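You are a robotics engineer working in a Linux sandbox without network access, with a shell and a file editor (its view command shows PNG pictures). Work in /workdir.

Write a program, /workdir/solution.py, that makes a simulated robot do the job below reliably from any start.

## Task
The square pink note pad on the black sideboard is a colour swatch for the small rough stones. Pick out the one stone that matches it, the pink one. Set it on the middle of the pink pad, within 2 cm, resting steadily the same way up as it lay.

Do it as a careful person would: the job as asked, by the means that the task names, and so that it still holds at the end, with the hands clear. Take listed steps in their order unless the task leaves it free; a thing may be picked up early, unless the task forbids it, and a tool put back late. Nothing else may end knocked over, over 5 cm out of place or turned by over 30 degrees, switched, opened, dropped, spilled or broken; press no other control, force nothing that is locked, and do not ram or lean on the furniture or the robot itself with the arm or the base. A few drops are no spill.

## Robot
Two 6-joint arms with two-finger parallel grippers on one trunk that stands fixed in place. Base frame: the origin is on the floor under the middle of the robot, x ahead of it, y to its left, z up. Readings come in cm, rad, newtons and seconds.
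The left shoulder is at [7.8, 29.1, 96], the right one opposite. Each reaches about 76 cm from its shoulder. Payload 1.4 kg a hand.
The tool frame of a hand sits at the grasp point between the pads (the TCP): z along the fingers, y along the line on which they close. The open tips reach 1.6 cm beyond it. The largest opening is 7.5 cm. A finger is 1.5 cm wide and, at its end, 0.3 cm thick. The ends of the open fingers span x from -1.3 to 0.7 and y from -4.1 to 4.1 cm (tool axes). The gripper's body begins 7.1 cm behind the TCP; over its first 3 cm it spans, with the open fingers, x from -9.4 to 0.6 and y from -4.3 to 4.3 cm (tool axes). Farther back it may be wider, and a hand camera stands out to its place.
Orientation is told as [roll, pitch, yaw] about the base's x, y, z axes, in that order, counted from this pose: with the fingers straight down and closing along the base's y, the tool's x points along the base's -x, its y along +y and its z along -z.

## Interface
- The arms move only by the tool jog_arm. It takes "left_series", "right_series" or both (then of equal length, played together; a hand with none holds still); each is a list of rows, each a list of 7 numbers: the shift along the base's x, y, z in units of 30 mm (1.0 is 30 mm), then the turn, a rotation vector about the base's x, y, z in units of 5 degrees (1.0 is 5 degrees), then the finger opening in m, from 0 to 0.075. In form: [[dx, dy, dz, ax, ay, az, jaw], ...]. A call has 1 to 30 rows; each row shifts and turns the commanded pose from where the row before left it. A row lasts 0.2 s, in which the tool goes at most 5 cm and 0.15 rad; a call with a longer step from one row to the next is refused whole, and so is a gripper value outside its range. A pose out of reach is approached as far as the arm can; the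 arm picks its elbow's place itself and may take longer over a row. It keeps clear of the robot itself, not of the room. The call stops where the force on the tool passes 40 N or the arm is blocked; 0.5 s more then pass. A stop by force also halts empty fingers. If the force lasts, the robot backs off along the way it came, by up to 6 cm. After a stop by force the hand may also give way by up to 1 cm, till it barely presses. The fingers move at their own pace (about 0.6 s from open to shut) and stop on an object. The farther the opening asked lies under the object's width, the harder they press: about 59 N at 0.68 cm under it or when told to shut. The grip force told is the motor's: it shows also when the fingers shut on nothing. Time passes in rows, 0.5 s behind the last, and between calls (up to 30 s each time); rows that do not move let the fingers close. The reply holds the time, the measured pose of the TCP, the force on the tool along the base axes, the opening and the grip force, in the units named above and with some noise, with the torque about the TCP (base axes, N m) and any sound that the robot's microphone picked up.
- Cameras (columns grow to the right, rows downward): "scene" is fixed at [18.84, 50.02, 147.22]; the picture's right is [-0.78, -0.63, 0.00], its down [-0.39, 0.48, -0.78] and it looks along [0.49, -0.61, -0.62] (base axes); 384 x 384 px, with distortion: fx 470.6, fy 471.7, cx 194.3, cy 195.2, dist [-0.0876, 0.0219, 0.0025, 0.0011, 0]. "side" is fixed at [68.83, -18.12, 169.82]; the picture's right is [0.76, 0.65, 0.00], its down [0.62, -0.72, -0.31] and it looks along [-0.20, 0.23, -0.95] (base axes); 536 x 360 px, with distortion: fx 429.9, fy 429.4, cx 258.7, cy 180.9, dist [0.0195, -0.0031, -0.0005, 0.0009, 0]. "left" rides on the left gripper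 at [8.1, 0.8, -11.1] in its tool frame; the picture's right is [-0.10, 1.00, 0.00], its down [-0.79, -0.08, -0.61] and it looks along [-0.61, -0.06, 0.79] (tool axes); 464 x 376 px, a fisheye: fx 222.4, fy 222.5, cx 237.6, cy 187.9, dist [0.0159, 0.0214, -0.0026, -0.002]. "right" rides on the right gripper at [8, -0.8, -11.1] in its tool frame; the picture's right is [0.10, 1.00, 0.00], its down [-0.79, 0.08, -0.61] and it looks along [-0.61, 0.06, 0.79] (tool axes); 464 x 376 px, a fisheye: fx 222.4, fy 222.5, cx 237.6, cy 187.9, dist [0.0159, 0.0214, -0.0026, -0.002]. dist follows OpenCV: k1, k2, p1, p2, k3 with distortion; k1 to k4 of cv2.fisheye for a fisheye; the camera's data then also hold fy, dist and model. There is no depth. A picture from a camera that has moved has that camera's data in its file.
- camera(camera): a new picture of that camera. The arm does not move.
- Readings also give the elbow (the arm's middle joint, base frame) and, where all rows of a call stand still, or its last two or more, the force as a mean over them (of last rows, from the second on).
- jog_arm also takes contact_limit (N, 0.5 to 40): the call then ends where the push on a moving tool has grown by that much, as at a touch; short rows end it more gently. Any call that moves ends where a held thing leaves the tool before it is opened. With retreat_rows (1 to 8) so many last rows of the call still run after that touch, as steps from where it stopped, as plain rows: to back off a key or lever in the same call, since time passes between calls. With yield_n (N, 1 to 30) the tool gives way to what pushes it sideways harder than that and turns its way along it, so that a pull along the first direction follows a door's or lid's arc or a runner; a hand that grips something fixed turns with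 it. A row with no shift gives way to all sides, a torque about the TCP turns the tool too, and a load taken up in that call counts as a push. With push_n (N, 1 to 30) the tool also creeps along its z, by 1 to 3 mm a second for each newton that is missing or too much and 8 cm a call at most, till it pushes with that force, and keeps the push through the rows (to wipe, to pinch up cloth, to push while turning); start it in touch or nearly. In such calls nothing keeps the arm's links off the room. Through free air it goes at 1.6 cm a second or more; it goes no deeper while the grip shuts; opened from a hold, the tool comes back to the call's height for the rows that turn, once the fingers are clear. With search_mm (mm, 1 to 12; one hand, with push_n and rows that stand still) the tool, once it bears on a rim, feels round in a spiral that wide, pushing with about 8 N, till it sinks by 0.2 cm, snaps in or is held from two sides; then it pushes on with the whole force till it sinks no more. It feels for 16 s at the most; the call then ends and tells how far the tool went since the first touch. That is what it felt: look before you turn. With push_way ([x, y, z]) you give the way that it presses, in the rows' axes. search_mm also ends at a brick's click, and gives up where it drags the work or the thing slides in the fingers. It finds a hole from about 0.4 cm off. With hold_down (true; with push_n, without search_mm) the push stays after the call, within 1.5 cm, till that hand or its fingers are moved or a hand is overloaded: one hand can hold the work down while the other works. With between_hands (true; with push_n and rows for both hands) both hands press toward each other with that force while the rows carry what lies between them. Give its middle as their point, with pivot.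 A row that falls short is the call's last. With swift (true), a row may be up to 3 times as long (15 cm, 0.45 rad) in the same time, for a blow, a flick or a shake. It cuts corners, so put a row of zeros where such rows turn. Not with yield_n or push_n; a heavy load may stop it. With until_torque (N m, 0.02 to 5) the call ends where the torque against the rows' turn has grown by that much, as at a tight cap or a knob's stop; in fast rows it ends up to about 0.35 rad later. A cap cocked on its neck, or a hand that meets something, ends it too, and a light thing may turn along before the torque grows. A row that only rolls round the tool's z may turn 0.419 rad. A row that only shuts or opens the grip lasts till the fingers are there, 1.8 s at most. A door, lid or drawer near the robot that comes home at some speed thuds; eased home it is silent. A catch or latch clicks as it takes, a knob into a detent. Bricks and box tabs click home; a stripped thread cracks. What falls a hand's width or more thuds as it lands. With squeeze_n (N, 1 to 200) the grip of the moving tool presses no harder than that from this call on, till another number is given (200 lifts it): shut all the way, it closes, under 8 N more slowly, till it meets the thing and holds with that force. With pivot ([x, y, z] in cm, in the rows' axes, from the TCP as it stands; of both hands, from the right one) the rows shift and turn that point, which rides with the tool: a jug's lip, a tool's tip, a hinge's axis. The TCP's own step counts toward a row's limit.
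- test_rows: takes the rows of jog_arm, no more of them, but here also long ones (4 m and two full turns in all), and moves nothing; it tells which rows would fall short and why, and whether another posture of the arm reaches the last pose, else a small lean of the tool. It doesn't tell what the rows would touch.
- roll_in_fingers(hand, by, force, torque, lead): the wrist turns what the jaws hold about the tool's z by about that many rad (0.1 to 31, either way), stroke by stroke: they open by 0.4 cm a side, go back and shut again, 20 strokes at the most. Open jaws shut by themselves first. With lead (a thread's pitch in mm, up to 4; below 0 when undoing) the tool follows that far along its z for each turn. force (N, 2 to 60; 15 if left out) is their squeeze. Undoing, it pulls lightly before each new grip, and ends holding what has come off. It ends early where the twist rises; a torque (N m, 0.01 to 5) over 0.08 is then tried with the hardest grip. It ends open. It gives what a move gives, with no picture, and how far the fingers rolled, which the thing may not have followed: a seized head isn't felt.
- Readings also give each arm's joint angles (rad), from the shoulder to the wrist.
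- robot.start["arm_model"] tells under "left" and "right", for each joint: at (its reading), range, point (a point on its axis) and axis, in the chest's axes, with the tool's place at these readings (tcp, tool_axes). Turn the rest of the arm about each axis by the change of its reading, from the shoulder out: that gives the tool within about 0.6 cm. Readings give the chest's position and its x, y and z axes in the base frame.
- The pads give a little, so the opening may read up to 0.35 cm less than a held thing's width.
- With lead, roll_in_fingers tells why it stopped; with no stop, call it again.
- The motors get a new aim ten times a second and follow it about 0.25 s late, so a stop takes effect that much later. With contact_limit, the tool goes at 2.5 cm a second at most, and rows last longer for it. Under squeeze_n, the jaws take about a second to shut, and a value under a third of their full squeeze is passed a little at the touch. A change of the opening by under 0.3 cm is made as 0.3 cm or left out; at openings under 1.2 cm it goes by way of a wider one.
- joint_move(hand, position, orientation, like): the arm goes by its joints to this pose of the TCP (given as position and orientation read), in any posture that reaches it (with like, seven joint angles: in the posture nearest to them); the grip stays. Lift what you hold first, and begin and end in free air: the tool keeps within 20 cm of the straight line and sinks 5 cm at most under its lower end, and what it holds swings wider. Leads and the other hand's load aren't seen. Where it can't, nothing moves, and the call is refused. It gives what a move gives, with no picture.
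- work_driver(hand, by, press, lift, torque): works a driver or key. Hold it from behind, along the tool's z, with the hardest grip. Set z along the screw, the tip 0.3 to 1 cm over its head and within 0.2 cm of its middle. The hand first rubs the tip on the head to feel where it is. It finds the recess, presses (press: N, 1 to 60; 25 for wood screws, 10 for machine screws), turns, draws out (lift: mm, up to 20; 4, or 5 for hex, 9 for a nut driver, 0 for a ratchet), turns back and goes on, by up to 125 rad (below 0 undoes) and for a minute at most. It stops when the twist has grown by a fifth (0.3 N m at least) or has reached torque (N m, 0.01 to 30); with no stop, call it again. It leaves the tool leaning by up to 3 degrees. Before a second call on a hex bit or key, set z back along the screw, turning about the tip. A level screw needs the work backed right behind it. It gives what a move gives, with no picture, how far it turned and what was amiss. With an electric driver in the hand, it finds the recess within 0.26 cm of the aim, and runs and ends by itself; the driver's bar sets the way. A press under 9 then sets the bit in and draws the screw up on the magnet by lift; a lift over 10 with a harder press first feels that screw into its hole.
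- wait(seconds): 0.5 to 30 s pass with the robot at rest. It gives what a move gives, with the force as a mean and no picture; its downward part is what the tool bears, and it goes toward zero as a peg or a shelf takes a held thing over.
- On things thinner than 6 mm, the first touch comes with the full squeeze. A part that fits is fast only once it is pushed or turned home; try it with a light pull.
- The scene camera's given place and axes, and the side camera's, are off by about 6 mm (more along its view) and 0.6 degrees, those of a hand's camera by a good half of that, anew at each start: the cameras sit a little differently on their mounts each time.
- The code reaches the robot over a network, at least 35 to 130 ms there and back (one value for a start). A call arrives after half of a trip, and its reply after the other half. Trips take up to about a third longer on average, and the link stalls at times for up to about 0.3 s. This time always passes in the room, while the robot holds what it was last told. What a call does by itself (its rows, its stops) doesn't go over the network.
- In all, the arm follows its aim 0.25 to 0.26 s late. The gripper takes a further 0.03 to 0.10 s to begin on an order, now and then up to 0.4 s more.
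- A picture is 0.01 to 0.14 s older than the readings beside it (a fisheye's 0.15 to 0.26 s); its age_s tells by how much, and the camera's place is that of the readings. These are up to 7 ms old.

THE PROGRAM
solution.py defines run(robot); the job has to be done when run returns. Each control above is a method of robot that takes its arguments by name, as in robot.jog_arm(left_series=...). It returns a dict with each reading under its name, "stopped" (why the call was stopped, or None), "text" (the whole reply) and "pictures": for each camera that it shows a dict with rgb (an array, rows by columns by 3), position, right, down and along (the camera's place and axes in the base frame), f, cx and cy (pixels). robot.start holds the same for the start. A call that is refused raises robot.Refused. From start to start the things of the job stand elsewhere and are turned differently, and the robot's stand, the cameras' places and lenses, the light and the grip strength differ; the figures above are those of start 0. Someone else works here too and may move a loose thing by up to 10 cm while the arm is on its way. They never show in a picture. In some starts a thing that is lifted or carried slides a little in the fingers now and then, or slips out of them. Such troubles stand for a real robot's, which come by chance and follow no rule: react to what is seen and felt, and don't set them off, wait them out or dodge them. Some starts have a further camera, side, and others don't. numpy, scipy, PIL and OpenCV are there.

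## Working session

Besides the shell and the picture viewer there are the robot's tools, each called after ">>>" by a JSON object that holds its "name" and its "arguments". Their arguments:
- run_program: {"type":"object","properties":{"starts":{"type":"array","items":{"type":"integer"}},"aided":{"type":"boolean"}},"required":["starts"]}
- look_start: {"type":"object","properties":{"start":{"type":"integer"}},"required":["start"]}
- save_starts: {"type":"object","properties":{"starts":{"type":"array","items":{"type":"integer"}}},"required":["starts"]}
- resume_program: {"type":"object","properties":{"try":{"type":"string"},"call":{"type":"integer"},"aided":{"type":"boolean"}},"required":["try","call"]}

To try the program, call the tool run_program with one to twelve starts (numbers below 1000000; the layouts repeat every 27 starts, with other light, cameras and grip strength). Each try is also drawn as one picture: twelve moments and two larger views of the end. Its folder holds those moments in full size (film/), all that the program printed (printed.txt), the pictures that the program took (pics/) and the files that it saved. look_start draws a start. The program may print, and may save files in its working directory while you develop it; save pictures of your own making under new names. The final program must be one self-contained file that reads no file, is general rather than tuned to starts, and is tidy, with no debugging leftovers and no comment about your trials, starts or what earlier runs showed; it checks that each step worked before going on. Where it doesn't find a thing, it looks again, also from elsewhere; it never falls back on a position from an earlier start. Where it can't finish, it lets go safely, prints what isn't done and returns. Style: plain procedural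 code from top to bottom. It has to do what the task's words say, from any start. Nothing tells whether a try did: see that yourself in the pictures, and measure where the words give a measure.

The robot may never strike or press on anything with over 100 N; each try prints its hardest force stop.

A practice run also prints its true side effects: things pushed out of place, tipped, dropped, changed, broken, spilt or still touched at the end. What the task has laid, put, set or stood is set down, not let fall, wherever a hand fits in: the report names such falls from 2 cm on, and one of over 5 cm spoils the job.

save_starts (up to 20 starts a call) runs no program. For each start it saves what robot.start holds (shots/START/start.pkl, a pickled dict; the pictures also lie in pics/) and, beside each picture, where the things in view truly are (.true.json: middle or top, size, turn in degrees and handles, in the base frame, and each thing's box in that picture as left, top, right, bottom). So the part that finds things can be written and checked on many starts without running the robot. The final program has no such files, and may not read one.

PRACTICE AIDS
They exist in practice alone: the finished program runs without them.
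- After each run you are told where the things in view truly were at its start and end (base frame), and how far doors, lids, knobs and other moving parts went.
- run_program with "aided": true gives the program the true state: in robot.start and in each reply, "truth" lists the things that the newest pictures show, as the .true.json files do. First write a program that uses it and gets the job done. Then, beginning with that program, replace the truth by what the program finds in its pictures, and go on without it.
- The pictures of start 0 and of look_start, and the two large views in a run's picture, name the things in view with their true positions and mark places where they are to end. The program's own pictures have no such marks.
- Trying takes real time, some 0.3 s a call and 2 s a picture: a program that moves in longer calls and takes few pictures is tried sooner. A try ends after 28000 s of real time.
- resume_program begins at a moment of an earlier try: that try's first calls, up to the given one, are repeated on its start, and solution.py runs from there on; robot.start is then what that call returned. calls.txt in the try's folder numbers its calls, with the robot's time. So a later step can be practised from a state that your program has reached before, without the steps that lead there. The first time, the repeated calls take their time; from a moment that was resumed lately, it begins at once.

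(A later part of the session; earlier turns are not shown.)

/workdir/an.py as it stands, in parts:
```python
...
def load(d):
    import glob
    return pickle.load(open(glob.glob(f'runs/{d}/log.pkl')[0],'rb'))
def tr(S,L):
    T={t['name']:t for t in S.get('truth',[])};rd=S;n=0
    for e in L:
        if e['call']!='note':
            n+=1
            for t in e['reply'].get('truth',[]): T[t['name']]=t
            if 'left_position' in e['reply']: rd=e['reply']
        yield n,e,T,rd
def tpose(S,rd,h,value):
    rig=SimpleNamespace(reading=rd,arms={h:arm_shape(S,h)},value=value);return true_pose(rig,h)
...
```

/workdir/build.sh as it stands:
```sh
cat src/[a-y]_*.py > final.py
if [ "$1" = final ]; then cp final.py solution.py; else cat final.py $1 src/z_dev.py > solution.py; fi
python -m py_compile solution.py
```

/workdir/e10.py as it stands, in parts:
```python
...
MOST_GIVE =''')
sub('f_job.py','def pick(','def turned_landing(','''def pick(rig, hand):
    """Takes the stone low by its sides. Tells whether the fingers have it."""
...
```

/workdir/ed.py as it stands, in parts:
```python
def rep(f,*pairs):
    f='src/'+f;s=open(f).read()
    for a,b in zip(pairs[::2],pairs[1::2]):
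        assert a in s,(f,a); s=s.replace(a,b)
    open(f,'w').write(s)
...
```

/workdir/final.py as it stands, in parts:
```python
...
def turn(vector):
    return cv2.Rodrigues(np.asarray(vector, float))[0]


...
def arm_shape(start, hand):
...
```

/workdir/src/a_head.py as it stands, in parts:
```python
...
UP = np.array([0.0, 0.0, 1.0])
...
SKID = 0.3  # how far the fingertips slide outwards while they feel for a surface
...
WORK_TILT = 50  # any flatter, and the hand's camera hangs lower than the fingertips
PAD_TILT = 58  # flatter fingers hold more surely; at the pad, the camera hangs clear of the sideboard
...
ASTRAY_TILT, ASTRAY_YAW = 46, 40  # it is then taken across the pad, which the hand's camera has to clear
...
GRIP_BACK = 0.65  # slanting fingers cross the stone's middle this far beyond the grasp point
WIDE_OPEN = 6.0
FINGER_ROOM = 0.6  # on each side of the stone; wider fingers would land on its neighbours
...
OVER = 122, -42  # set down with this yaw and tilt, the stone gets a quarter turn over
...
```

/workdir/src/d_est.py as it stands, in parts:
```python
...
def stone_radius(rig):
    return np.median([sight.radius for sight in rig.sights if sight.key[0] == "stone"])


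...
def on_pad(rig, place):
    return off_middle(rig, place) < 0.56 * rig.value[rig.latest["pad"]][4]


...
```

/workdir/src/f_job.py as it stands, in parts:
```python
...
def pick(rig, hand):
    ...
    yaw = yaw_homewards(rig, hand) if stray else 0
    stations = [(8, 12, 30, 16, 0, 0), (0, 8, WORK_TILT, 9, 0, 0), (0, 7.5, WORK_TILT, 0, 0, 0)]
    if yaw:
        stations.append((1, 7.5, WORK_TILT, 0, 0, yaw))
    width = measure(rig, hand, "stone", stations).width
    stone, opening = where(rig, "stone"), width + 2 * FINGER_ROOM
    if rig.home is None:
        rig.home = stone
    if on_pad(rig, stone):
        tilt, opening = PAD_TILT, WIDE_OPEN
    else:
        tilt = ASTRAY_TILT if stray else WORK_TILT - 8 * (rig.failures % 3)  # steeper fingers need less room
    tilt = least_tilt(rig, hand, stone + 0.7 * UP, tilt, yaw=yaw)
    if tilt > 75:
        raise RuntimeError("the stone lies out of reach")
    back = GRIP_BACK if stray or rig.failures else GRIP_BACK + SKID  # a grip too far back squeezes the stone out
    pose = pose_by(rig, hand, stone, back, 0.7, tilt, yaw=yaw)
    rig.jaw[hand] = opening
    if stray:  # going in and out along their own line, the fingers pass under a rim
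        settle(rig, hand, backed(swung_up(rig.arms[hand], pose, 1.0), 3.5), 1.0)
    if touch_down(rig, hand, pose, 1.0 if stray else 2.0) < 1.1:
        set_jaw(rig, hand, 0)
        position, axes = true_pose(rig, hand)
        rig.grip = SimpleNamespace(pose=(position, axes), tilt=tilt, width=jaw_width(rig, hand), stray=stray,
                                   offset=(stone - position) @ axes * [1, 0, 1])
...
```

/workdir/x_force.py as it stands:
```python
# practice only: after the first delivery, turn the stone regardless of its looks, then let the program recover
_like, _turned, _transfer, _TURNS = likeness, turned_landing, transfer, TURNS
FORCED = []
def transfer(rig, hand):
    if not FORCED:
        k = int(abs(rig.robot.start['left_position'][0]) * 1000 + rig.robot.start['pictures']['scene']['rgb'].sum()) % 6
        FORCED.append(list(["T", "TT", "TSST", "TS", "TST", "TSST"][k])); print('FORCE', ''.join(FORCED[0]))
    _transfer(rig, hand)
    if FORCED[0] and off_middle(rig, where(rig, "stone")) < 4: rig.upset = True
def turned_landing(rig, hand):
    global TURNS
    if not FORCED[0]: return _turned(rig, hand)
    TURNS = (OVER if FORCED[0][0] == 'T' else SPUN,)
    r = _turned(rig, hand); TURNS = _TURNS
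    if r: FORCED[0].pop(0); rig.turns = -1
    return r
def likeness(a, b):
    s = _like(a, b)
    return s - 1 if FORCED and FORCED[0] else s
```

View /workdir/tmp_m.png

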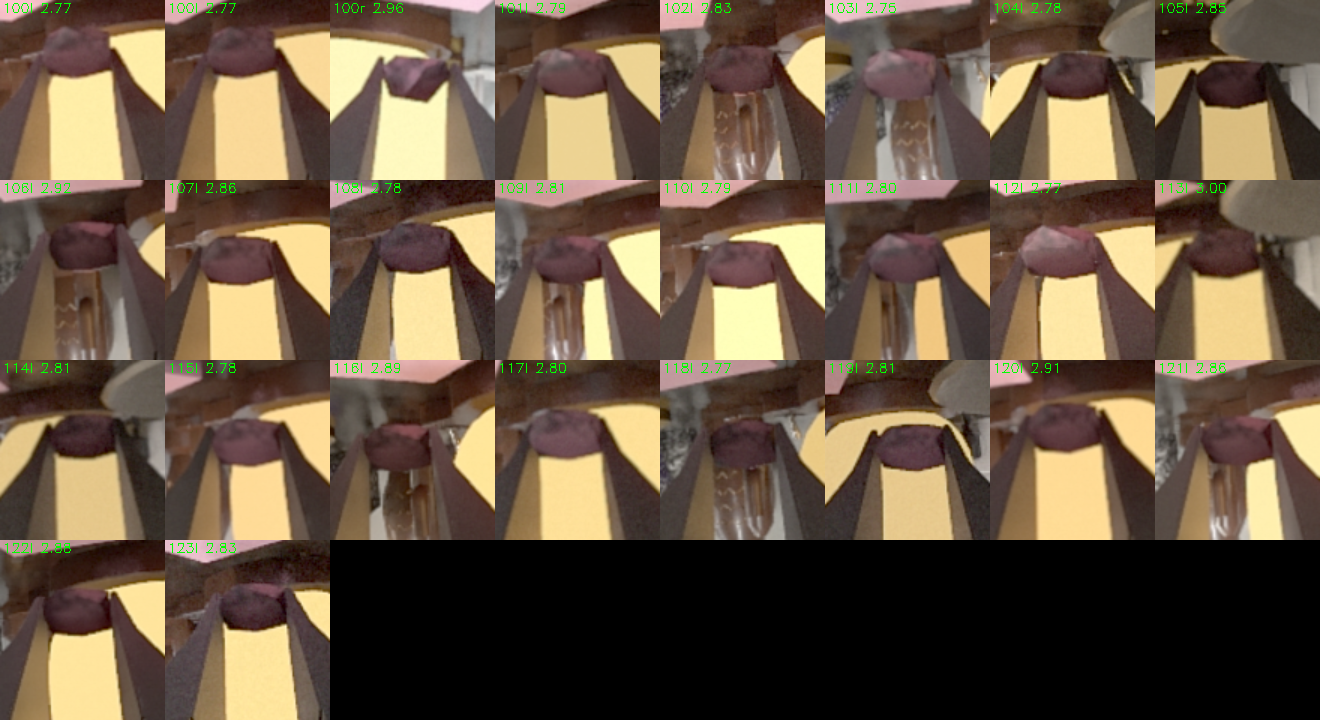

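```bash
cd /workdir && export OMP_NUM_THREADS=1 OPENBLAS_NUM_THREADS=1 && cat > an4.py <<'EOF'
import sys,glob
from an import *
for d in sorted(sum((glob.glob(f'runs/{p}_start*') for p in sys.argv[1:]),[])):
    S,L=load(d[5:]);print(d[5:]);prev=None
    for n,e,T,rd in tr(S,L):
        if e['call']!='jog_arm': continue
        h='left' if 'left_series' in e['args'] else 'right'
        if e['stack'].endswith('pick/set_jaw/jog') and e['args'][h+'_series'][0][6]==0:
            p,R=tpose(S,rd,h,e['value']);F=turn(UP*np.arctan2(R[1,2],R[0,2]))
            st,pd=[np.array(prev[k]['centre']) for k in('rhodonite stone','sticky notes')]
            es,ep=[e['value'][e['latest'][k]][:3] for k in('stone','pad')]
            print('  ',n,h[0],'T%3d'%prev['rhodonite stone']['tilt'],'stone err',(es-st)@F,'pad err',(ep-pd-[0,0,.5])@F,'est-tcp',(es-p)@F,'moved',((T['rhodonite stone']['centre']-st)@F)[:2],'padmoved %.1f'%np.linalg.norm(T['sticky notes']['centre']-pd),'w',rd[h+'_gripper_width'])
        prev=dict(T)
EOF
python an4.py 037
```

```text
037_start101
   23 l T  0 stone err [-0.1  0.3 -0.7] pad err [-0.1  0.1 -0.5] est-tcp [ 0.4  0.2 -1.0] moved [-0.1 -0.1] padmoved 0.0 w 2.79
   69 r T  0 stone err [-0.2  0.3 -0.5] pad err [-0.1  0.3 -0.5] est-tcp [ 0.7 -0.1 -0.3] moved [0.0 0.5] padmoved 0.0 w 2.94
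   121 r T 87 stone err [ 0.1 -0.0 -0.7] pad err [ 0.0  0.2 -0.6] est-tcp [ 0.7 -0.0 -0.1] moved [0.1 0.1] padmoved 0.0 w 1.92
   147 r T 87 stone err [ 0.0  0.1 -0.5] pad err [-0.0  0.3 -0.6] est-tcp [ 0.5 -0.2 -0.0] moved [0.1 0.4] padmoved 0.0 w 1.92
   177 r T118 stone err [ 0.3 -0.1 -0.7] pad err [-0.0  0.3 -0.6] est-tcp [ 0.7 -0.0 -0.3] moved [-0.5  0.2] padmoved 0.3 w 2.49
037_start103
   29 l T  0 stone err [-0.6 -0.1 -1.2] pad err [-0.5 -0.5 -1.0] est-tcp [ 0.5 -0.0 -0.6] moved [-0.1 -0.1] padmoved 0.0 w 2.81
   75 r T  0 stone err [-0.4  0.1 -1.1] pad err [-0.6  0.3 -1.0] est-tcp [ 0.5 -0.0 -0.4] moved [0.0 0.0] padmoved 0.1 w 2.75
   102 r T  0 stone err [-0.5  0.2 -0.8] pad err [-0.3  0.2 -1.1] est-tcp [ 0.7 -0.1 -0.2] moved [0.2 0.2] padmoved 0.0 w 2.62
   131 r T  0 stone err [-0.4  0.2 -1.0] pad err [-0.2  0.2 -1.0] est-tcp [ 0.7 -0.0 -0.4] moved [0.2 0.0] padmoved 0.1 w 2.71
   159 r T 87 stone err [-0.4  0.2 -0.9] pad err [ 0.2  0.1 -1.0] est-tcp [ 0.8 -0.1  0.1] moved [0.1 0.4] padmoved 0.0 w 2.35
   201 r T 87 stone err [-0.1  0.1 -1.1] pad err [-0.1  0.2 -1.1] est-tcp [ 0.6 -0.1 -0.1] moved [0.0 0.0] padmoved 0.0 w 3.48
   228 r T 87 stone err [ 0.0  0.1 -1.0] pad err [ 0.1  0.3 -1.0] est-tcp [ 0.8 -0.1 -0.1] moved [0.3 0.1] padmoved 0.0 w 1.91
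   253 r T117 stone err [ 0.6 -0.2 -1.3] pad err [-0.1  0.4 -1.1] est-tcp [-0.0  0.4 -0.8] moved [ 0.1 -0.3] padmoved 0.2 w 2.85
   282 r T169 stone err [-0.0  0.1 -1.0] pad err [-0.1  0.3 -1.0] est-tcp [ 0.6 -0.2 -0.4] moved [0.3 0.3] padmoved 0.8 w 2.81
   325 r T169 stone err [ 0.1  0.2 -0.9] pad err [-0.2  0.2 -1.0] est-tcp [ 0.6 -0.1 -0.4] moved [0.0 0.1] padmoved 0.0 w 3.23
   366 r T118 stone err [ 0.2  0.3 -1.2] pad err [-0.1  0.3 -1.0] est-tcp [ 0.7 -0.0 -0.4] moved [0.0 0.0] padmoved 0.0 w 2.48
   411 r T118 stone err [ 0.2  0.2 -1.2] pad err [-0.1  0.2 -1.0] est-tcp [ 0.6 -0.2 -0.5] moved [-0.0  0.2] padmoved 0.0 w 2.98
   456 r T118 stone err [ 0.3  0.2 -1.2] pad err [ 0.0  0.3 -1.0] est-tcp [ 0.5 -0.2 -0.4] moved [0.1 0.2] padmoved 0.0 w 3.4
   504 r T  0 stone err [-0.4  0.1 -1.1] pad err [-0.1  0.2 -1.0] est-tcp [ 0.8 -0.0 -0.7] moved [-0.1  0.0] padmoved 0.1 w 2.81
037_start104
   24 l T  0 stone err [ 0.6  0.7 -0.6] pad err [ 0.9  0.7 -0.2] est-tcp [ 0.5 -0.1 -0.7] moved [-0.0  0.3] padmoved 0.0 w 2.81
   73 r T  0 stone err [ 0.3  0.2 -0.1] pad err [0.6 0.1 0.1] est-tcp [ 0.5  0.1 -0.9] moved [0.0 0.0] padmoved 0.0 w 2.86
   117 r T 69 stone err [ 0.7 -0.2 -0.4] pad err [ 0.6 -0.0  0.1] est-tcp [ 0.6  0.0 -0.6] moved [ 0.9 -0.4] padmoved 0.8 w 3.38
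   166 r T118 stone err [-0.4 -0.3  0.2] pad err [ 0.2 -0.1  0.0] est-tcp [ 0.8 -0.0 -0.2] moved [-0.1  0.0] padmoved 0.0 w 2.5
   210 r T  0 stone err [-0.0 -0.1 -0.2] pad err [ 0.1 -0.2  0.0] est-tcp [ 0.5  0.2 -0.8] moved [0.0 0.0] padmoved 0.0 w 2.78
037_start105
   24 l T  0 stone err [-0.0 -0.3 -0.2] pad err [ 0.1 -0.3  0.2] est-tcp [ 0.6  0.1 -0.4] moved [ 0.2 -0.1] padmoved 0.0 w 2.92
   80 r T  0 stone err [-0.3 -0.1  0.1] pad err [-0.1 -0.2  0.1] est-tcp [ 0.5 -0.2 -0.4] moved [0.0 0.2] padmoved 0.0 w 2.97
   124 r T 87 stone err [ 0.1 -0.5 -0.0] pad err [-0.1 -0.3  0.1] est-tcp [ 0.6 -0.0 -0.2] moved [-0.2 -0.3] padmoved 0.1 w 1.96
   150 r T 87 stone err [-0.1 -0.4  0.1] pad err [-0.2 -0.3  0.1] est-tcp [ 0.3  0.1 -0.1] moved [ 0.2 -0.1] padmoved 0.4 w 1.91
   195 r T 87 stone err [ 0.0 -0.5 -0.1] pad err [-0.1 -0.3  0.1] est-tcp [ 0.6  0.1 -0.2] moved [0.0 0.0] padmoved 0.1 w 2.53
   240 r T169 stone err [-0.2 -0.4  0.1] pad err [-0.1 -0.3  0.1] est-tcp [ 0.5 -0.0 -0.2] moved [0.0 0.0] padmoved 0.0 w 2.99
   282 r T  0 stone err [-0.3 -0.3 -0.0] pad err [-0.1 -0.4  0.1] est-tcp [ 0.6 -0.0 -0.4] moved [-0.1  0.1] padmoved 0.0 w 2.99
037_start106
   28 l T  0 stone err [-0.1 -0.1  0.0] pad err [ 0.6 -0.3  0.3] est-tcp [ 0.4 -0.0 -0.9] moved [-0.1  0.2] padmoved 0.0 w 2.88
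   79 r T  0 stone err [ 0.1 -0.0 -0.1] pad err [0.0 0.0 0.1] est-tcp [ 0.5 -0.2 -0.7] moved [0.0 0.0] padmoved 0.0 w 2.96
   124 r T172 stone err [0.1 0.1 0.1] pad err [-0.1 -0.1  0.1] est-tcp [ 0.8 -0.2 -0.4] moved [0.3 0.1] padmoved 0.6 w 2.84
   172 r T172 stone err [0.2 0.0 0.1] pad err [-0.1  0.1  0.1] est-tcp [ 0.8 -0.3 -0.4] moved [0.0 0.0] padmoved 0.0 w 3.54
   215 r T  0 stone err [-0.6  0.0 -0.0] pad err [-0.1  0.1  0.0] est-tcp [ 0.7 -0.3 -0.6] moved [0.4 0.2] padmoved 1.0 w 2.8
037_start107
   23 l T  0 stone err [-0.3 -0.9 -0.4] pad err [-0.4 -1.4 -0.3] est-tcp [ 0.6  0.1 -0.7] moved [-0.1 -0.3] padmoved 0.0 w 2.79
   76 r T  0 stone err [-0.7 -0.6 -0.1] pad err [-0.6 -0.7  0.0] est-tcp [ 0.8 -0.1 -0.3] moved [1.3 0.3] padmoved 0.1 w 0.06
   102 r T  0 stone err [-0.7 -0.7  0.0] pad err [-0.4 -0.7 -0.0] est-tcp [ 0.3 -0.2 -0.3] moved [ 0.1 -0.2] padmoved 0.1 w 3.02
   148 r T169 stone err [-0.7 -0.6  0.3] pad err [-0.2 -0.8 -0.0] est-tcp [ 0.7 -0.2 -0.0] moved [ 1.6 -0.6] padmoved 1.9 w 0.0
   179 r T172 stone err [-0.3 -0.4 -0.1] pad err [-0.6 -0.4  0.0] est-tcp [ 0.2 -0.0 -0.3] moved [ 0.1 -0.3] padmoved 0.5 w 3.55
   223 r T  0 stone err [-1.0 -0.3 -0.1] pad err [-0.7 -0.5  0.0] est-tcp [ 1.2 -0.2  0.7] moved [ 1.6 -0.7] padmoved 1.9 w 0.06
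   249 r T  0 stone err [-1.3 -0.0  0.1] pad err [-1.2 -0.0  0.1] est-tcp [ 1.0 -0.5  0.6] moved [ 1.2 -0.4] padmoved 1.4 w 0.0
   277 r T  0 stone err [-0.8  0.1 -0.1] pad err [-1.4  0.1  0.1] est-tcp [ 0.7 -0.1 -0.2] moved [1.3 0.2] padmoved 0.0 w 0.73
   301 r T  0 stone err [-0.5  0.1 -0.2] pad err [-1.2  0.0  0.1] est-tcp [ 0.2 -0.1 -0.3] moved [ 0.1 -0.1] padmoved 0.0 w 3.02
```

```bash
cd /workdir && python - <<'EOF'
from ed import *
rep('f_job.py','''    if on_pad(rig, stone):
        tilt, opening = PAD_TILT, WIDE_OPEN
    else:
        tilt = ASTRAY_TILT if stray else WORK_TILT - 8 * (rig.failures % 3)  # steeper fingers need less room
''','''    if on_pad(rig, stone):  # with no neighbours about, the fingers can reach well round it
        tilt, back, opening = PAD_TILT, SKID, WIDE_OPEN
    else:
        tilt = ASTRAY_TILT if stray else WORK_TILT - 8 * (rig.failures % 3)  # steeper fingers need less room
        back = GRIP_BACK if stray or rig.failures else GRIP_BACK + SKID  # too far back, it is squeezed out
''','''    back = GRIP_BACK if stray or rig.failures else GRIP_BACK + SKID  # a grip too far back squeezes the stone out
''','')
EOF
sh build.sh x_force.py; grep -n "def pick" -A36 src/f_job.py
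```

```text
85:def pick(rig, hand):
86-    """Takes the stone low by its sides. Tells whether the fingers have it."""
87-    stray = astray(rig)
88-    yaw = yaw_homewards(rig, hand) if stray else 0
89-    stations = [(8, 12, 30, 16, 0, 0), (0, 8, WORK_TILT, 9, 0, 0), (0, 7.5, WORK_TILT, 0, 0, 0)]
90-    if yaw:
91-        stations.append((1, 7.5, WORK_TILT, 0, 0, yaw))
92-    width = measure(rig, hand, "stone", stations).width
93-    stone, opening = where(rig, "stone"), width + 2 * FINGER_ROOM
94-    if rig.home is None:
95-        rig.home = stone
96-    if on_pad(rig, stone):  # with no neighbours about, the fingers can reach well round it
97-        tilt, back, opening = PAD_TILT, SKID, WIDE_OPEN
98-    else:
99-        tilt = ASTRAY_TILT if stray else WORK_TILT - 8 * (rig.failures % 3)  # steeper fingers need less room
100-        back = GRIP_BACK if stray or rig.failures else GRIP_BACK + SKID  # too far back, it is squeezed out
101-    tilt = least_tilt(rig, hand, stone + 0.7 * UP, tilt, yaw=yaw)
102-    if tilt > 75:
103-        raise RuntimeError("the stone lies out of reach")
104-    pose = pose_by(rig, hand, stone, back, 0.7, tilt, yaw=yaw)
105-    rig.jaw[hand] = opening
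106-    if stray:  # going in and out along their own line, the fingers pass under a rim
107-        settle(rig, hand, backed(swung_up(rig.arms[hand], pose, 1.0), 3.5), 1.0)
108-    if touch_down(rig, hand, pose, 1.0 if stray else 2.0) < 1.1:
109-        set_jaw(rig, hand, 0)
110-        position, axes = true_pose(rig, hand)
111-        rig.grip = SimpleNamespace(pose=(position, axes), tilt=tilt, width=jaw_width(rig, hand), stray=stray,
112-                                   offset=(stone - position) @ axes * [1, 0, 1])
113-        if not holds(rig, hand) or rig.grip.width < LEAST_GRIP * min(width, 2 * stone_radius(rig)):
114-            set_jaw(rig, hand, opening)
115-    if stray:
116-        move(rig, hand, backed(true_pose(rig, hand), 3.0), 0.7)
117-    return holds(rig, hand)
118-
119-
120-def turned_landing(rig, hand):
121-    """The tool's pose that sets the stone on the pad with its next turn, if this hand reaches it."""
```

>>> {"name": "run_program", "arguments": {"starts": [101,103,107,106,108,109], "aided": true}}

```text
start 101: the program ran to its end; ended at 466 s after 224 calls; force stops 0; side effects: none; picture: runs/038_start101/film.png
truly, at the start (base frame, cm): rhodonite stone middle [66.4, 16.1, 83.5], turned -144.0 degrees; sticky notes middle [62.6, -6.6, 82.5], turned 98.0 degrees; coral piece middle [63.4, 31.3, 86.8], turned -90.0 degrees; quartz stone middle [64.7, 11.1, 83.5], turned -72.0 degrees; malachite stone middle [59.5, -30.0, 82.9], turned -90.0 degrees; stone dish middle [69.0, 12.5, 83.9], turned -90.0 degrees; quartz stone middle [69.0, 8.0, 83.7], turned 0.0 degrees
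truly, at the end (base frame, cm): rhodonite stone middle [61.9, -6.3, 84.0], turned 131.0 degrees; sticky notes middle [62.6, -6.5, 82.5], turned 99.0 degrees; malachite stone middle [59.5, -30.0, 82.9], turned -90.0 degrees; coral piece middle [63.4, 31.3, 86.8], turned -90.0 degrees; table flag middle [66.5, -35.7, 105.5], turned 40.0 degrees; pyrite cluster middle [62.9, -42.5, 83.9], turned -90.0 degrees; small pot middle [60.5, -53.0, 85.1], turned -90.0 degrees
truly, parts that move: salt lamp switch turns from 0 (shut) to 50 (open) degrees: 50 at the start, 50 to 50 on the way, 50 at the end; black sideboard top drawer slides from 0 (shut) to 280 (open) mm: 0 at the start, 0 to 0 on the way, 0 at the end
l off 23.2
; FORCE T
l down 0.3; l down 0.2; l off 0.2
; r off 0.3
; T0 like -0.15; r down -0.4; OVER; r down -0.1; r off 1.0
; T87 like 0.52; r down -0.6; NO GRIP; r off 1.1
; T87 like 0.52; r down -0.7; OVER; r down -0.3; r off 2.4
; T0 like 0.90; r down -0.2; r down 0.4; r off 0.7
;

start 103: the program ran to its end; ended at 978 s after 379 calls; force stops 0; side effects: none; picture: runs/038_start103/film.png
truly, at the start (base frame, cm): rhodonite stone middle [61.4, 16.1, 83.5], turned -144.0 degrees; sticky notes middle [55.3, -14.3, 82.5], turned -125.0 degrees; malachite stone middle [54.5, -30.0, 82.9], turned -90.0 degrees; coral piece middle [58.4, 31.3, 86.8], turned -90.0 degrees; table flag middle [61.5, -35.7, 105.5], turned 40.0 degrees; quartz stone middle [59.7, 11.1, 83.5], turned -72.0 degrees; salt lamp middle [71.0, -12.5, 92.2], turned -90.0 degrees; quartz stone middle [64.0, 8.0, 83.7], turned 0.0 degrees; pyrite cluster middle [57.8, -42.5, 83.9], turned -90.0 degrees
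truly, at the end (base frame, cm): rhodonite stone middle [56.9, -16.1, 84.0], turned -12.0 degrees; sticky notes middle [57.5, -16.5, 82.5], turned -138.0 degrees; malachite stone middle [54.5, -30.0, 82.9], turned -90.0 degrees; coral piece middle [58.4, 31.3, 86.8], turned -90.0 degrees; table flag middle [61.5, -35.7, 105.5], turned 40.0 degrees; pyrite cluster middle [57.8, -42.5, 83.9], turned -90.0 degrees; small pot middle [55.5, -53.0, 85.1], turned -90.0 degrees; quartz stone middle [59.7, 11.1, 83.5], turned -72.0 degrees; table flag middle [63.5, -51.2, 105.5], turned 40.0 degrees
truly, parts that move: black sideboard top drawer slides from 0 (shut) to 280 (open) mm: 0 at the start, 0 to 0 on the way, 0 at the end; salt lamp switch turns from 0 (shut) to 50 (open) degrees: 50 at the start, 50 to 50 on the way, 50 at the end
l off 31.5
; FORCE TSST
l down -0.0; l down 0.1; l off 0.2
; r off 0.3
; T0 like -0.11; r down -0.4; UNDELIVERED LOST; r off 3.6
; T0 like -0.08; r down -0.8; OVER; r down 1.0; r off 2.5
; T172 like -0.45; r down -0.5; spin; r down -0.9; r off 0.9
; T172 like -0.47; r down -0.3; spin; r down -1.1; r off 0.7
; T172 like -0.42; r down -0.3; UNDELIVERED LOST; r off 0.9
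; T169 like -0.48; r down -0.3; UNDELIVERED LOST; r off 1.7
; T117 like -0.50; r down -0.5; UNDELIVERED LOST; r off 2.6
; T117 like -0.48; r down -0.3; OVER; r down -0.1; r off 2.3
; T0 like 0.79; r down 0.1; r down -0.1; r off 0.9
;

start 107: the program ran to its end; ended at 586 s after 263 calls; force stops 0; side effects: none; picture: runs/038_start107/film.png
truly, at the start (base frame, cm): rhodonite stone middle [66.4, 11.1, 83.5], turned -144.0 degrees; sticky notes middle [60.8, -17.0, 82.5], turned -52.0 degrees; coral piece middle [63.4, 26.3, 86.8], turned -90.0 degrees; quartz stone middle [64.7, 6.1, 83.5], turned -72.0 degrees; stone dish middle [69.0, 7.5, 83.9], turned -90.0 degrees; quartz stone middle [69.0, 3.0, 83.7], turned 0.0 degrees
truly, at the end (base frame, cm): rhodonite stone middle [61.4, -17.7, 84.0], turned -148.0 degrees; sticky notes middle [60.9, -17.5, 82.5], turned -52.0 degrees; malachite stone middle [59.5, -35.0, 82.9], turned -90.0 degrees; coral piece middle [63.4, 26.3, 86.8], turned -90.0 degrees; table flag middle [66.5, -40.7, 105.5], turned 40.0 degrees; pyrite cluster middle [62.9, -47.5, 83.9], turned -90.0 degrees
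truly, parts that move: salt lamp switch turns from 0 (shut) to 50 (open) degrees: 50 at the start, 50 to 50 on the way, 50 at the end; black sideboard top drawer slides from 0 (shut) to 280 (open) mm: 0 at the start, 0 to 0 on the way, 0 at the end
l off 29.1
; FORCE TT
l down -0.0; l down -0.2; l off 0.1
; r off 0.3
; T0 like -0.15; r down -0.4; OVER; r down 0.5; r off 1.9
; T87 like -0.46; r down -0.6; NO GRIP; r off 2.4
; T87 like -0.48; r down -0.7; OVER; r down 0.1; r off 0.3
; T59 like 0.59; r down -0.6; OVER; r down -0.4; r off 2.0
; T0 like 0.88; r down -0.4; r down -0.4; r off 0.5
;

start 106: the program ran to its end; ended at 471 s after 218 calls; force stops 0; side effects: none; picture: runs/038_start106/film.png
truly, at the start (base frame, cm): rhodonite stone middle [61.4, 16.1, 83.5], turned -144.0 degrees; sticky notes middle [56.9, -13.1, 82.5], turned 142.0 degrees; quartz stone middle [59.7, 11.1, 83.5], turned -72.0 degrees; coral piece middle [58.4, 31.3, 86.8], turned -90.0 degrees; stone dish middle [64.0, 12.5, 83.9], turned -90.0 degrees; quartz stone middle [64.0, 8.0, 83.7], turned 0.0 degrees; malachite stone middle [54.5, -30.0, 82.9], turned -90.0 degrees; obsidian stone middle [66.6, 16.1, 83.6], turned 144.0 degrees; agate stone middle [68.3, 11.1, 83.4], turned 72.0 degrees
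truly, at the end (base frame, cm): rhodonite stone middle [59.0, -13.4, 84.0], turned -172.0 degrees; sticky notes middle [59.4, -13.9, 82.5], turned 133.0 degrees; malachite stone middle [54.5, -30.0, 82.9], turned -90.0 degrees; coral piece middle [58.4, 31.3, 86.8], turned -90.0 degrees; table flag middle [61.5, -35.7, 105.5], turned 40.0 degrees; pyrite cluster middle [57.8, -42.5, 83.9], turned -90.0 degrees; small pot middle [55.5, -53.0, 85.1], turned -90.0 degrees; quartz stone middle [59.7, 11.1, 83.5], turned -72.0 degrees; table flag middle [63.5, -51.2, 105.5], turned 40.0 degrees
truly, parts that move: black sideboard top drawer slides from 0 (shut) to 280 (open) mm: 0 at the start, 0 to 0 on the way, 0 at the end; salt lamp switch turns from 0 (shut) to 50 (open) degrees: 50 at the start, 50 to 50 on the way, 50 at the end
l off 29.4
; FORCE TS
l down 0.3; l down -0.1; l off 0.5
; r off 0.5
; T0 like -0.10; r down 0.0; OVER; r down -0.3; r off 2.2
; T172 like -0.49; r down -0.2; spin; r down -1.2; r off 0.3
; T172 like 0.53; r down -0.1; OVER; r down -0.4; r off 1.4
; T0 like 0.90; r down -0.1; r down -0.1; r off 0.6
;

start 108: the program ran to its end; ended at 313 s after 152 calls; force stops 0; side effects: none; picture: runs/038_start108/film.png
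truly, at the start (base frame, cm): rhodonite stone middle [66.4, 16.1, 83.5], turned -144.0 degrees; sticky notes middle [62.3, -16.8, 82.5], turned -86.0 degrees; quartz stone middle [64.7, 11.1, 83.5], turned -72.0 degrees; coral piece middle [63.4, 31.3, 86.8], turned -90.0 degrees; stone dish middle [69.0, 12.5, 83.9], turned -90.0 degrees; quartz stone middle [69.0, 8.0, 83.7], turned 0.0 degrees; malachite stone middle [59.5, -30.0, 82.9], turned -90.0 degrees; obsidian stone middle [71.6, 16.1, 83.6], turned 144.0 degrees
truly, at the end (base frame, cm): rhodonite stone middle [62.5, -16.4, 84.0], turned -148.0 degrees; sticky notes middle [62.7, -16.5, 82.5], turned -86.0 degrees; malachite stone middle [59.5, -30.0, 82.9], turned -90.0 degrees; coral piece middle [63.4, 31.3, 86.8], turned -90.0 degrees; table flag middle [66.5, -35.7, 105.5], turned 40.0 degrees; pyrite cluster middle [62.8, -42.5, 83.9], turned -90.0 degrees; small pot middle [60.5, -53.0, 85.1], turned -90.0 degrees
truly, parts that move: salt lamp switch turns from 0 (shut) to 50 (open) degrees: 50 at the start, 50 to 50 on the way, 50 at the end; black sideboard top drawer slides from 0 (shut) to 280 (open) mm: 0 at the start, 0 to 0 on the way, 0 at the end
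l off 33.1
; FORCE TS
l down 0.4; l down 0.5; l off 0.4
; r off 0.4
; T0 like -0.13; r down -0.2; OVER; r down -0.2; r off 3.1
; T0 like -0.18; r down -0.1; spin; r down -1.3; r off 0.3
; T0 like 0.84;

start 109: the program ran to its end; ended at 1017 s after 440 calls; force stops 0; side effects: none; picture: runs/038_start109/film.png
truly, at the start (base frame, cm): rhodonite stone middle [66.4, 11.1, 83.5], turned -144.0 degrees; sticky notes middle [60.0, -12.9, 82.5], turned 85.0 degrees; coral piece middle [63.4, 26.3, 86.8], turned -90.0 degrees
truly, at the end (base frame, cm): rhodonite stone middle [60.8, -13.0, 84.0], turned 170.0 degrees; sticky notes middle [61.0, -13.2, 82.5], turned 86.0 degrees; malachite stone middle [59.5, -35.0, 82.9], turned -90.0 degrees; coral piece middle [63.4, 26.3, 86.8], turned -90.0 degrees; table flag middle [66.5, -40.7, 105.5], turned 40.0 degrees; pyrite cluster middle [62.8, -47.5, 83.9], turned -90.0 degrees
truly, parts that move: salt lamp switch turns from 0 (shut) to 50 (open) degrees: 50 at the start, 50 to 50 on the way, 50 at the end; black sideboard top drawer slides from 0 (shut) to 280 (open) mm: 0 at the start, 0 to 0 on the way, 0 at the end
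l off 24.9
; FORCE TSST
l down 0.0; UNDELIVERED LOST; l off 24.8
; T0 like -0.07; l down 0.0; no turn; l down -0.1; l off 0.6
; r off 0.6
; T0 like -0.22; r down -0.1; OVER; r down 0.9; r off 1.3
; T69 like -0.43; r down -0.2; NO GRIP; r off 1.2
; T87 like -0.48; r down -0.5; spin; r down -0.7; r off 0.8
; T87 like -0.42; r down -0.5; spin; r down -0.8; r off 0.8
; T87 like -0.45; r down -0.4; OVER; r down -0.1; r off 0.3
; T172 like 0.52; r down -0.3; OVER; r down 0.0; r off 1.9
; T0 like 0.83; r down 0.0; r down -0.2; r off 0.3
;
```

```bash
cd /workdir && export OMP_NUM_THREADS=1 OPENBLAS_NUM_THREADS=1 && cat > an5.py <<'EOF'
import sys,glob
from an import *
for d in sorted(sum((glob.glob(f'runs/{p}_start*') for p in sys.argv[1:]),[])):
    S,L=load(d[5:]);prev=None;over=False
    for n,e,T,rd in tr(S,L):
        if e['call']!='jog_arm': continue
        h='left' if 'left_series' in e['args'] else 'right'
        if prev and 'sticky notes' in prev:
            st,pd=[np.array(prev[k]['centre']) for k in('rhodonite stone','sticky notes')]
            m=T['sticky notes']['centre']-pd
            p,R=tpose(S,rd,h,e['value']);a=np.arctan2(*(pd-arm_shape(S,h).base)[1::-1]);F=turn(UP*a)
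            if np.linalg.norm(m)>0.35:
                print(d[5:],n,e['stack'].split('transfer/')[-1],'pad moved',(m@F)[:2],'stone-pad',((st-pd)@F)[:2],'tcp-pad',((p-e['value'][e['latest']['pad']][:3])@F),'pad yaw rel %.0f'%((prev['sticky notes']['yaw']-np.degrees(a)+45)%90-45),'w',rd[h+'_gripper_width'],'lag %.1f'%(e['command'][h][0]-rd[h+'_position'])[2])
            if e['stack'].endswith('let_go/set_jaw/jog') and R[2,0]>0: print('      roll after OVER',((T['rhodonite stone']['centre']-st)@F)[:2],'from',((st-pd)@F)[:2],'to',((T['rhodonite stone']['centre']-pd)@F)[:2])
        prev=dict(T)
EOF
python an5.py 038
```

```text
      roll after OVER [-0.5 -0.6] from [0.4 0.0] to [-0.0 -0.5]
      roll after OVER [0.2 1.0] from [-0.6  0.7] to [-0.4  1.7]
      roll after OVER [-1.7  1.6] from [-0.5  0.1] to [-2.2  1.6]
038_start103 286 f/pick/set_jaw/jog pad moved [ 0.5 -0.8] stone-pad [-0.3  1.7] tcp-pad [-0.2  1.9  1.4] pad yaw rel 38 w 2.68 lag -0.1
038_start103 312 f/pick/set_jaw/jog pad moved [ 0.3 -0.5] stone-pad [0.0 2.5] tcp-pad [0.5 2.7 1.4] pad yaw rel 33 w 2.68 lag -0.2
      roll after OVER [-0.9  0.4] from [-0.9  0.6] to [-1.8  0.9]
038_start103 353 f/pick/set_jaw/jog pad moved [ 0.5 -1.1] stone-pad [-2.2  0.6] tcp-pad [-2.0  0.8  1.6] pad yaw rel 29 w 2.83 lag -0.3
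      roll after OVER [-0.6 -0.3] from [-0.1  0.1] to [-0.7 -0.2]
038_start106 113 f/pick/set_jaw/jog pad moved [ 0.4 -0.6] stone-pad [-1.2  2.0] tcp-pad [-1.1  2.3  1.5] pad yaw rel 33 w 2.9 lag -0.3
038_start106 173 let_go/set_jaw/jog pad moved [0.7 0.3] stone-pad [-0.1 -0.1] tcp-pad [-0.5  0.4  1.7] pad yaw rel 31 w 4.96 lag -0.3
      roll after OVER [-0.1  1.6] from [-0.1 -0.1] to [-0.2  1.5]
038_start106 197 f/pick/set_jaw/jog pad moved [ 0.5 -0.9] stone-pad [-1.0  1.3] tcp-pad [-1.0  1.4  1.5] pad yaw rel 30 w 2.96 lag -0.4
      roll after OVER [-0.8 -0.0] from [-0.6 -0.6] to [-1.5 -0.6]
      roll after OVER [0.4 0.5] from [-0.8 -0.3] to [-0.4  0.2]
      roll after OVER [-0.0 -1.4] from [-0.7 -0.4] to [-0.7 -1.8]
038_start108 96 let_go/set_jaw/jog pad moved [0.4 0.2] stone-pad [0.1 0.2] tcp-pad [-0.2  0.4  1.7] pad yaw rel -9 w 4.44 lag 0.0
      roll after OVER [ 0.5 -2.7] from [0.1 0.2] to [ 0.6 -2.5]
      roll after OVER [-0.1 -0.9] from [-0.3 -0.1] to [-0.4 -1.0]
      roll after OVER [0.2 0.3] from [-0.4  0.0] to [-0.2  0.3]
      roll after OVER [-1.3  1.3] from [-0.2 -0.2] to [-1.4  1.2]
```

```bash
cd /workdir && python - <<'EOF'
from ed import *
rep('f_job.py','''        tilt, back, opening = PAD_TILT, SKID, WIDE_OPEN
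''','''        tilt, back, opening = PAD_TILT, SKID, 2 * stone_radius(rig) + 3.5 * FINGER_ROOM
''')
EOF
sh build.sh x_force.py
```

```text
(no output)
```

>>> {"name": "run_program", "arguments": {"starts": [106,107,110,111,113,114], "aided": true}}

```text
start 106: the program ran to its end; ended at 293 s after 141 calls; force stops 0; side effects: none; picture: runs/039_start106/film.png
truly, at the start (base frame, cm): rhodonite stone middle [61.4, 16.1, 83.5], turned -144.0 degrees; sticky notes middle [56.9, -13.1, 82.5], turned 142.0 degrees; quartz stone middle [59.7, 11.1, 83.5], turned -72.0 degrees; coral piece middle [58.4, 31.3, 86.8], turned -90.0 degrees; stone dish middle [64.0, 12.5, 83.9], turned -90.0 degrees; quartz stone middle [64.0, 8.0, 83.7], turned 0.0 degrees; malachite stone middle [54.5, -30.0, 82.9], turned -90.0 degrees; obsidian stone middle [66.6, 16.1, 83.6], turned 144.0 degrees; agate stone middle [68.3, 11.1, 83.4], turned 72.0 degrees
truly, at the end (base frame, cm): rhodonite stone middle [57.7, -13.0, 84.0], turned -140.0 degrees; sticky notes middle [57.8, -12.8, 82.5], turned 142.0 degrees; malachite stone middle [54.5, -30.0, 82.9], turned -90.0 degrees; coral piece middle [58.4, 31.3, 86.8], turned -90.0 degrees; table flag middle [61.5, -35.7, 105.5], turned 40.0 degrees; pyrite cluster middle [57.8, -42.5, 83.9], turned -90.0 degrees; small pot middle [55.5, -53.0, 85.1], turned -90.0 degrees; quartz stone middle [59.7, 11.1, 83.5], turned -72.0 degrees; table flag middle [63.5, -51.2, 105.5], turned 40.0 degrees
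truly, parts that move: black sideboard top drawer slides from 0 (shut) to 280 (open) mm: 0 at the start, 0 to 0 on the way, 0 at the end; salt lamp switch turns from 0 (shut) to 50 (open) degrees: 50 at the start, 50 to 50 on the way, 50 at the end
l off 29.4
; FORCE TS
l down 0.2; l down -0.0; l off 0.5
; r off 0.6
; T0 like -0.12; r down -0.0; OVER; r down -0.4; r off 3.1
; T0 like -0.18; r down -0.1; spin; r down -1.3; r off 0.5
; T0 like 0.88;

start 107: the program ran to its end; ended at 448 s after 210 calls; force stops 0; side effects: none; picture: runs/039_start107/film.png
truly, at the start (base frame, cm): rhodonite stone middle [66.4, 11.1, 83.5], turned -144.0 degrees; sticky notes middle [60.8, -17.0, 82.5], turned -52.0 degrees; coral piece middle [63.4, 26.3, 86.8], turned -90.0 degrees; quartz stone middle [64.7, 6.1, 83.5], turned -72.0 degrees; stone dish middle [69.0, 7.5, 83.9], turned -90.0 degrees; quartz stone middle [69.0, 3.0, 83.7], turned 0.0 degrees
truly, at the end (base frame, cm): rhodonite stone middle [62.1, -18.7, 84.0], turned 177.0 degrees; sticky notes middle [62.0, -18.6, 82.5], turned -55.0 degrees; malachite stone middle [59.5, -35.0, 82.9], turned -90.0 degrees; coral piece middle [63.4, 26.3, 86.8], turned -90.0 degrees; table flag middle [66.5, -40.7, 105.5], turned 40.0 degrees; pyrite cluster middle [62.9, -47.5, 83.9], turned -90.0 degrees
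truly, parts that move: salt lamp switch turns from 0 (shut) to 50 (open) degrees: 50 at the start, 50 to 50 on the way, 50 at the end; black sideboard top drawer slides from 0 (shut) to 280 (open) mm: 0 at the start, 0 to 0 on the way, 0 at the end
l off 29.0
; FORCE TT
l down -0.0; l down 0.0; l off 0.2
; r off 0.6
; T0 like -0.17; r down -0.3; OVER; r down 0.5; r off 2.4
; T172 like -0.47; r down -0.6; OVER; r down 0.5; r off 2.6
; T0 like 0.85; r down -0.4; UNDELIVERED LOST; r off 2.4
; T0 like 0.81; r down -0.5; r down -0.4; r off 0.1
;

start 110: the program ran to its end; ended at 669 s after 293 calls; force stops 0; side effects: none; picture: runs/039_start110/film.png
truly, at the start (base frame, cm): rhodonite stone middle [66.4, 11.1, 83.5], turned -144.0 degrees; sticky notes middle [61.9, -13.7, 82.5], turned -160.0 degrees; malachite stone middle [59.5, -35.0, 82.9], turned -90.0 degrees; coral piece middle [63.4, 26.3, 86.8], turned -90.0 degrees; quartz stone middle [64.7, 6.1, 83.5], turned -72.0 degrees
truly, at the end (base frame, cm): rhodonite stone middle [62.4, -13.9, 84.0], turned -173.0 degrees; sticky notes middle [62.5, -14.1, 82.5], turned -160.0 degrees; malachite stone middle [59.5, -35.0, 82.9], turned -90.0 degrees; coral piece middle [63.4, 26.3, 86.8], turned -90.0 degrees; table flag middle [66.5, -40.7, 105.5], turned 40.0 degrees; pyrite cluster middle [62.8, -47.5, 83.9], turned -90.0 degrees
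truly, parts that move: black sideboard top drawer slides from 0 (shut) to 280 (open) mm: 0 at the start, 0 to 0 on the way, 0 at the end; salt lamp switch turns from 0 (shut) to 50 (open) degrees: 50 at the start, 50 to 50 on the way, 50 at the end
l off 25.0
; FORCE TST
l down -0.2; l down -0.3; l off 0.4
; r off 0.3
; T0 like -0.14; r down 0.0; OVER; r down 0.0; r off 1.1
; T87 like -0.42; r down -0.4; NO GRIP; r off 1.4
; T87 like -0.47; r down -0.4; spin; r down -0.9; r off 0.7
; T87 like -0.43; r down -0.5; OVER; r down -0.2; r off 0.9
; T169 like 0.51; r down -0.1; OVER; r down -0.2; r off 1.8
; T0 like 0.86; r down 0.1; r down -0.0; r off 0.2
;

start 111: the program ran to its end; ended at 1412 s after 476 calls; force stops 0; side effects: none; picture: runs/039_start111/film.png
truly, at the start (base frame, cm): rhodonite stone middle [66.4, 16.1, 83.5], turned -144.0 degrees; sticky notes middle [60.2, -9.5, 82.5], turned 42.0 degrees; malachite stone middle [59.5, -30.0, 82.9], turned -90.0 degrees; quartz stone middle [64.7, 11.1, 83.5], turned -72.0 degrees; coral piece middle [63.4, 31.3, 86.8], turned -90.0 degrees; stone dish middle [69.0, 12.5, 83.9], turned -90.0 degrees; quartz stone middle [69.0, 8.0, 83.7], turned 0.0 degrees; table flag middle [66.5, -35.7, 105.5], turned 40.0 degrees
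truly, at the end (base frame, cm): rhodonite stone middle [60.7, -9.5, 84.0], turned -76.0 degrees; sticky notes middle [60.8, -9.4, 82.5], turned 42.0 degrees; malachite stone middle [59.5, -30.0, 82.9], turned -90.0 degrees; coral piece middle [63.4, 31.3, 86.8], turned -90.0 degrees; table flag middle [66.5, -35.7, 105.5], turned 40.0 degrees; pyrite cluster middle [62.8, -42.5, 83.9], turned -90.0 degrees
truly, parts that move: black sideboard top drawer slides from 0 (shut) to 280 (open) mm: 0 at the start, 0 to 0 on the way, 0 at the end; salt lamp switch turns from 0 (shut) to 50 (open) degrees: 50 at the start, 50 to 50 on the way, 50 at the end
l off 26.3
; FORCE TST
l down 0.1; l down -0.2; l off 0.4
; r off 0.4
; T0 like -0.15; r down -0.5; OVER; r down 0.4; r off 1.0
; T69 like -0.41; r down -0.7; NO GRIP; r off 1.0
; T87 like -0.48; r down -0.7; UNDELIVERED LOST; r off 3.4
; T0 like -0.09; r down -0.2; UNDELIVERED LOST; r off 2.9
; T0 like -0.09; r down -0.4; UNDELIVERED LOST; r off 2.5
; T0 like -0.09; r down -0.4; UNDELIVERED LOST; r off 2.0
; T0 like -0.09; r down -0.3; UNDELIVERED LOST; r off 1.2
; T0 like -0.10; r down -0.4; UNDELIVERED LOST; r off 0.7
; T0 like -0.10; r down -0.2; spin; r down -0.9; r off 0.7
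; T0 like -0.12; r down -0.1; UNDELIVERED LOST; r off 2.0
; T50 like -0.52; r down -0.7; UNDELIVERED LOST; r off 1.5
; T0 like -0.13; r down -0.1; OVER; r down -0.2; r off 2.5
; T0 like 0.94; r down -0.3; r down -0.4; r off 0.3
;

start 113: the program ran to its end; ended at 6475 s after 1593 calls; force stops 0; side effects: rhodonite tipped; sticky notes was pushed out of place; picture: runs/039_start113/film.png
truly, at the start (base frame, cm): rhodonite stone middle [66.4, 6.1, 83.5], turned -144.0 degrees; sticky notes middle [61.9, -14.6, 82.5], turned 2.0 degrees; malachite stone middle [59.5, -40.0, 82.9], turned -90.0 degrees; quartz stone middle [64.7, 1.1, 83.5], turned -72.0 degrees
truly, at the end (base frame, cm): rhodonite stone middle [64.7, -12.4, 84.2], turned 25.0 degrees; sticky notes middle [67.0, -12.7, 82.5], turned 8.0 degrees; malachite stone middle [59.5, -40.0, 82.9], turned -90.0 degrees; coral piece middle [63.4, 21.3, 86.8], turned -90.0 degrees; table flag middle [66.5, -45.7, 105.5], turned 40.0 degrees
truly, parts that move: black sideboard top drawer slides from 0 (shut) to 280 (open) mm: 0 at the start, 0 to 0 on the way, 0 at the end; salt lamp switch turns from 0 (shut) to 50 (open) degrees: 50 at the start, 50 to 50 on the way, 50 at the end
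l off 21.2
; FORCE TT
l down 0.1; l down -0.0; l off 0.2
; r off 0.3
; T0 like -0.20; r down 0.2; OVER; r down -0.2; r off 1.6
; T87 like -0.43; r down -0.1; NO GRIP; r off 2.6
; T87 like -0.42; r down 0.0; OVER; r down -0.3; r off 1.1
; T118 like 0.54; r down -0.1; OVER; r down inf; UNDELIVERED held; r down 0.1; r off 0.6
; T118 like 0.50; r down -0.1; spin; r down -1.2; r off 0.8
; T118 like 0.54; r down 0.1; spin; r down -1.2; r off 0.2
; T118 like 0.62; r down -0.0; OVER; r down inf; UNDELIVERED held; r down -0.0; r off 0.4
; T118 like 0.60; r down -0.2; spin; r down -1.1; r off 0.8
; T118 like 0.53; r down 0.1; spin; r down -1.3; r off 0.4
; T118 like 0.55; r down 0.1; OVER; r down 2.8; UNDELIVERED held; r down 0.0; r off 0.8
; T118 like 0.58; r down 0.0; spin; r down -1.3; r off 0.8
; T118 like 0.54; r down -0.0; OVER; r down inf; UNDELIVERED held; r down -0.0; r off 0.9
; T118 like 0.53; r down -0.1; spin; r down -1.0; r off 0.5
; T118 like 0.50; r down 0.1; spin; r down -1.3; r off 0.4
; T118 like 0.52; r down 0.2; OVER; r down 2.6; UNDELIVERED held; r down 0.0; r off 0.4
; T118 like 0.54; r down 0.2; spin; r down inf; UNDELIVERED held; r down 0.0; r off 0.6
; T118 like 0.52; r down 0.1; spin; r down -1.1; r off 1.2
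; T118 like 0.61; r down -0.0; OVER; r down inf; UNDELIVERED held; r down 0.0; r off 0.8
; T118 like 0.59; r down -0.0; spin; r down -0.9; r off 0.7
; T118 like 0.49; r down 0.2; OVER; r down inf; UNDELIVERED held; r down 0.0; r off 0.6
; T118 like 0.53; r down 0.0; spin; r down -0.8; r off 1.1
; T118 like 0.56; r down 0.3; spin; r down -1.1; r off 1.8
; T118 like 0.50; r down 0.3; OVER; r down inf; UNDELIVERED held; r down 0.0; r off 1.3
; T118 like 0.53; r down 0.1; spin; r down -0.7; r off 1.4
; T118 like 0.47; r down 0.1; spin; r down -1.0; r off 1.4
; T118 like 0.51; r down 0.3; OVER; r down inf; UNDELIVERED held; r down 0.1; r off 1.0
; T118 like 0.52; r down 0.3; spin; r down inf; UNDELIVERED held; r down 0.0; r off 0.6
; T118 like 0.50; r down 0.3; OVER; r down inf; UNDELIVERED held; r down 0.0; r off 0.6
; T118 like 0.52; r down 0.4; spin; r down -1.2; r off 1.9
; Not done: the pink stone is not set on the pad as asked; the stone lies 1.9 cm from the pad's middle, and maybe not the way up that it lay

start 114: the program ran to its end; ended at 526 s after 244 calls; force stops 0; side effects: none; picture: runs/039_start114/film.png
truly, at the start (base frame, cm): rhodonite stone middle [66.4, 6.1, 83.5], turned -144.0 degrees; sticky notes middle [59.9, -17.1, 82.5], turned -36.0 degrees; quartz stone middle [64.7, 1.1, 83.5], turned -72.0 degrees; malachite stone middle [59.5, -40.0, 82.9], turned -90.0 degrees; quartz stone middle [69.0, -2.0, 83.7], turned 0.0 degrees; coral piece middle [63.4, 21.3, 86.8], turned -90.0 degrees
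truly, at the end (base frame, cm): rhodonite stone middle [59.7, -16.2, 84.0], turned -122.0 degrees; sticky notes middle [60.3, -17.1, 82.5], turned -35.0 degrees; malachite stone middle [59.5, -40.0, 82.9], turned -90.0 degrees; coral piece middle [63.4, 21.3, 86.8], turned -90.0 degrees; table flag middle [66.5, -45.7, 105.5], turned 40.0 degrees
truly, parts that move: salt lamp switch turns from 0 (shut) to 50 (open) degrees: 50 at the start, 50 to 50 on the way, 50 at the end; black sideboard top drawer slides from 0 (shut) to 280 (open) mm: 0 at the start, 0 to 0 on the way, 0 at the end
l off 24.1
; FORCE TSST
l down -0.0; l down -0.2; l off 0.5
; r off 0.5
; T0 like -0.19; r down 0.0; OVER; r down -0.3; r off 1.5
; T169 like -0.50; r down -0.2; spin; r down -1.3; r off 0.8
; T169 like -0.42; r down -0.4; spin; r down -1.2; r off 0.7
; T169 like -0.42; r down -0.4; OVER; r down -0.3; r off 1.2
; T0 like 0.91;
```

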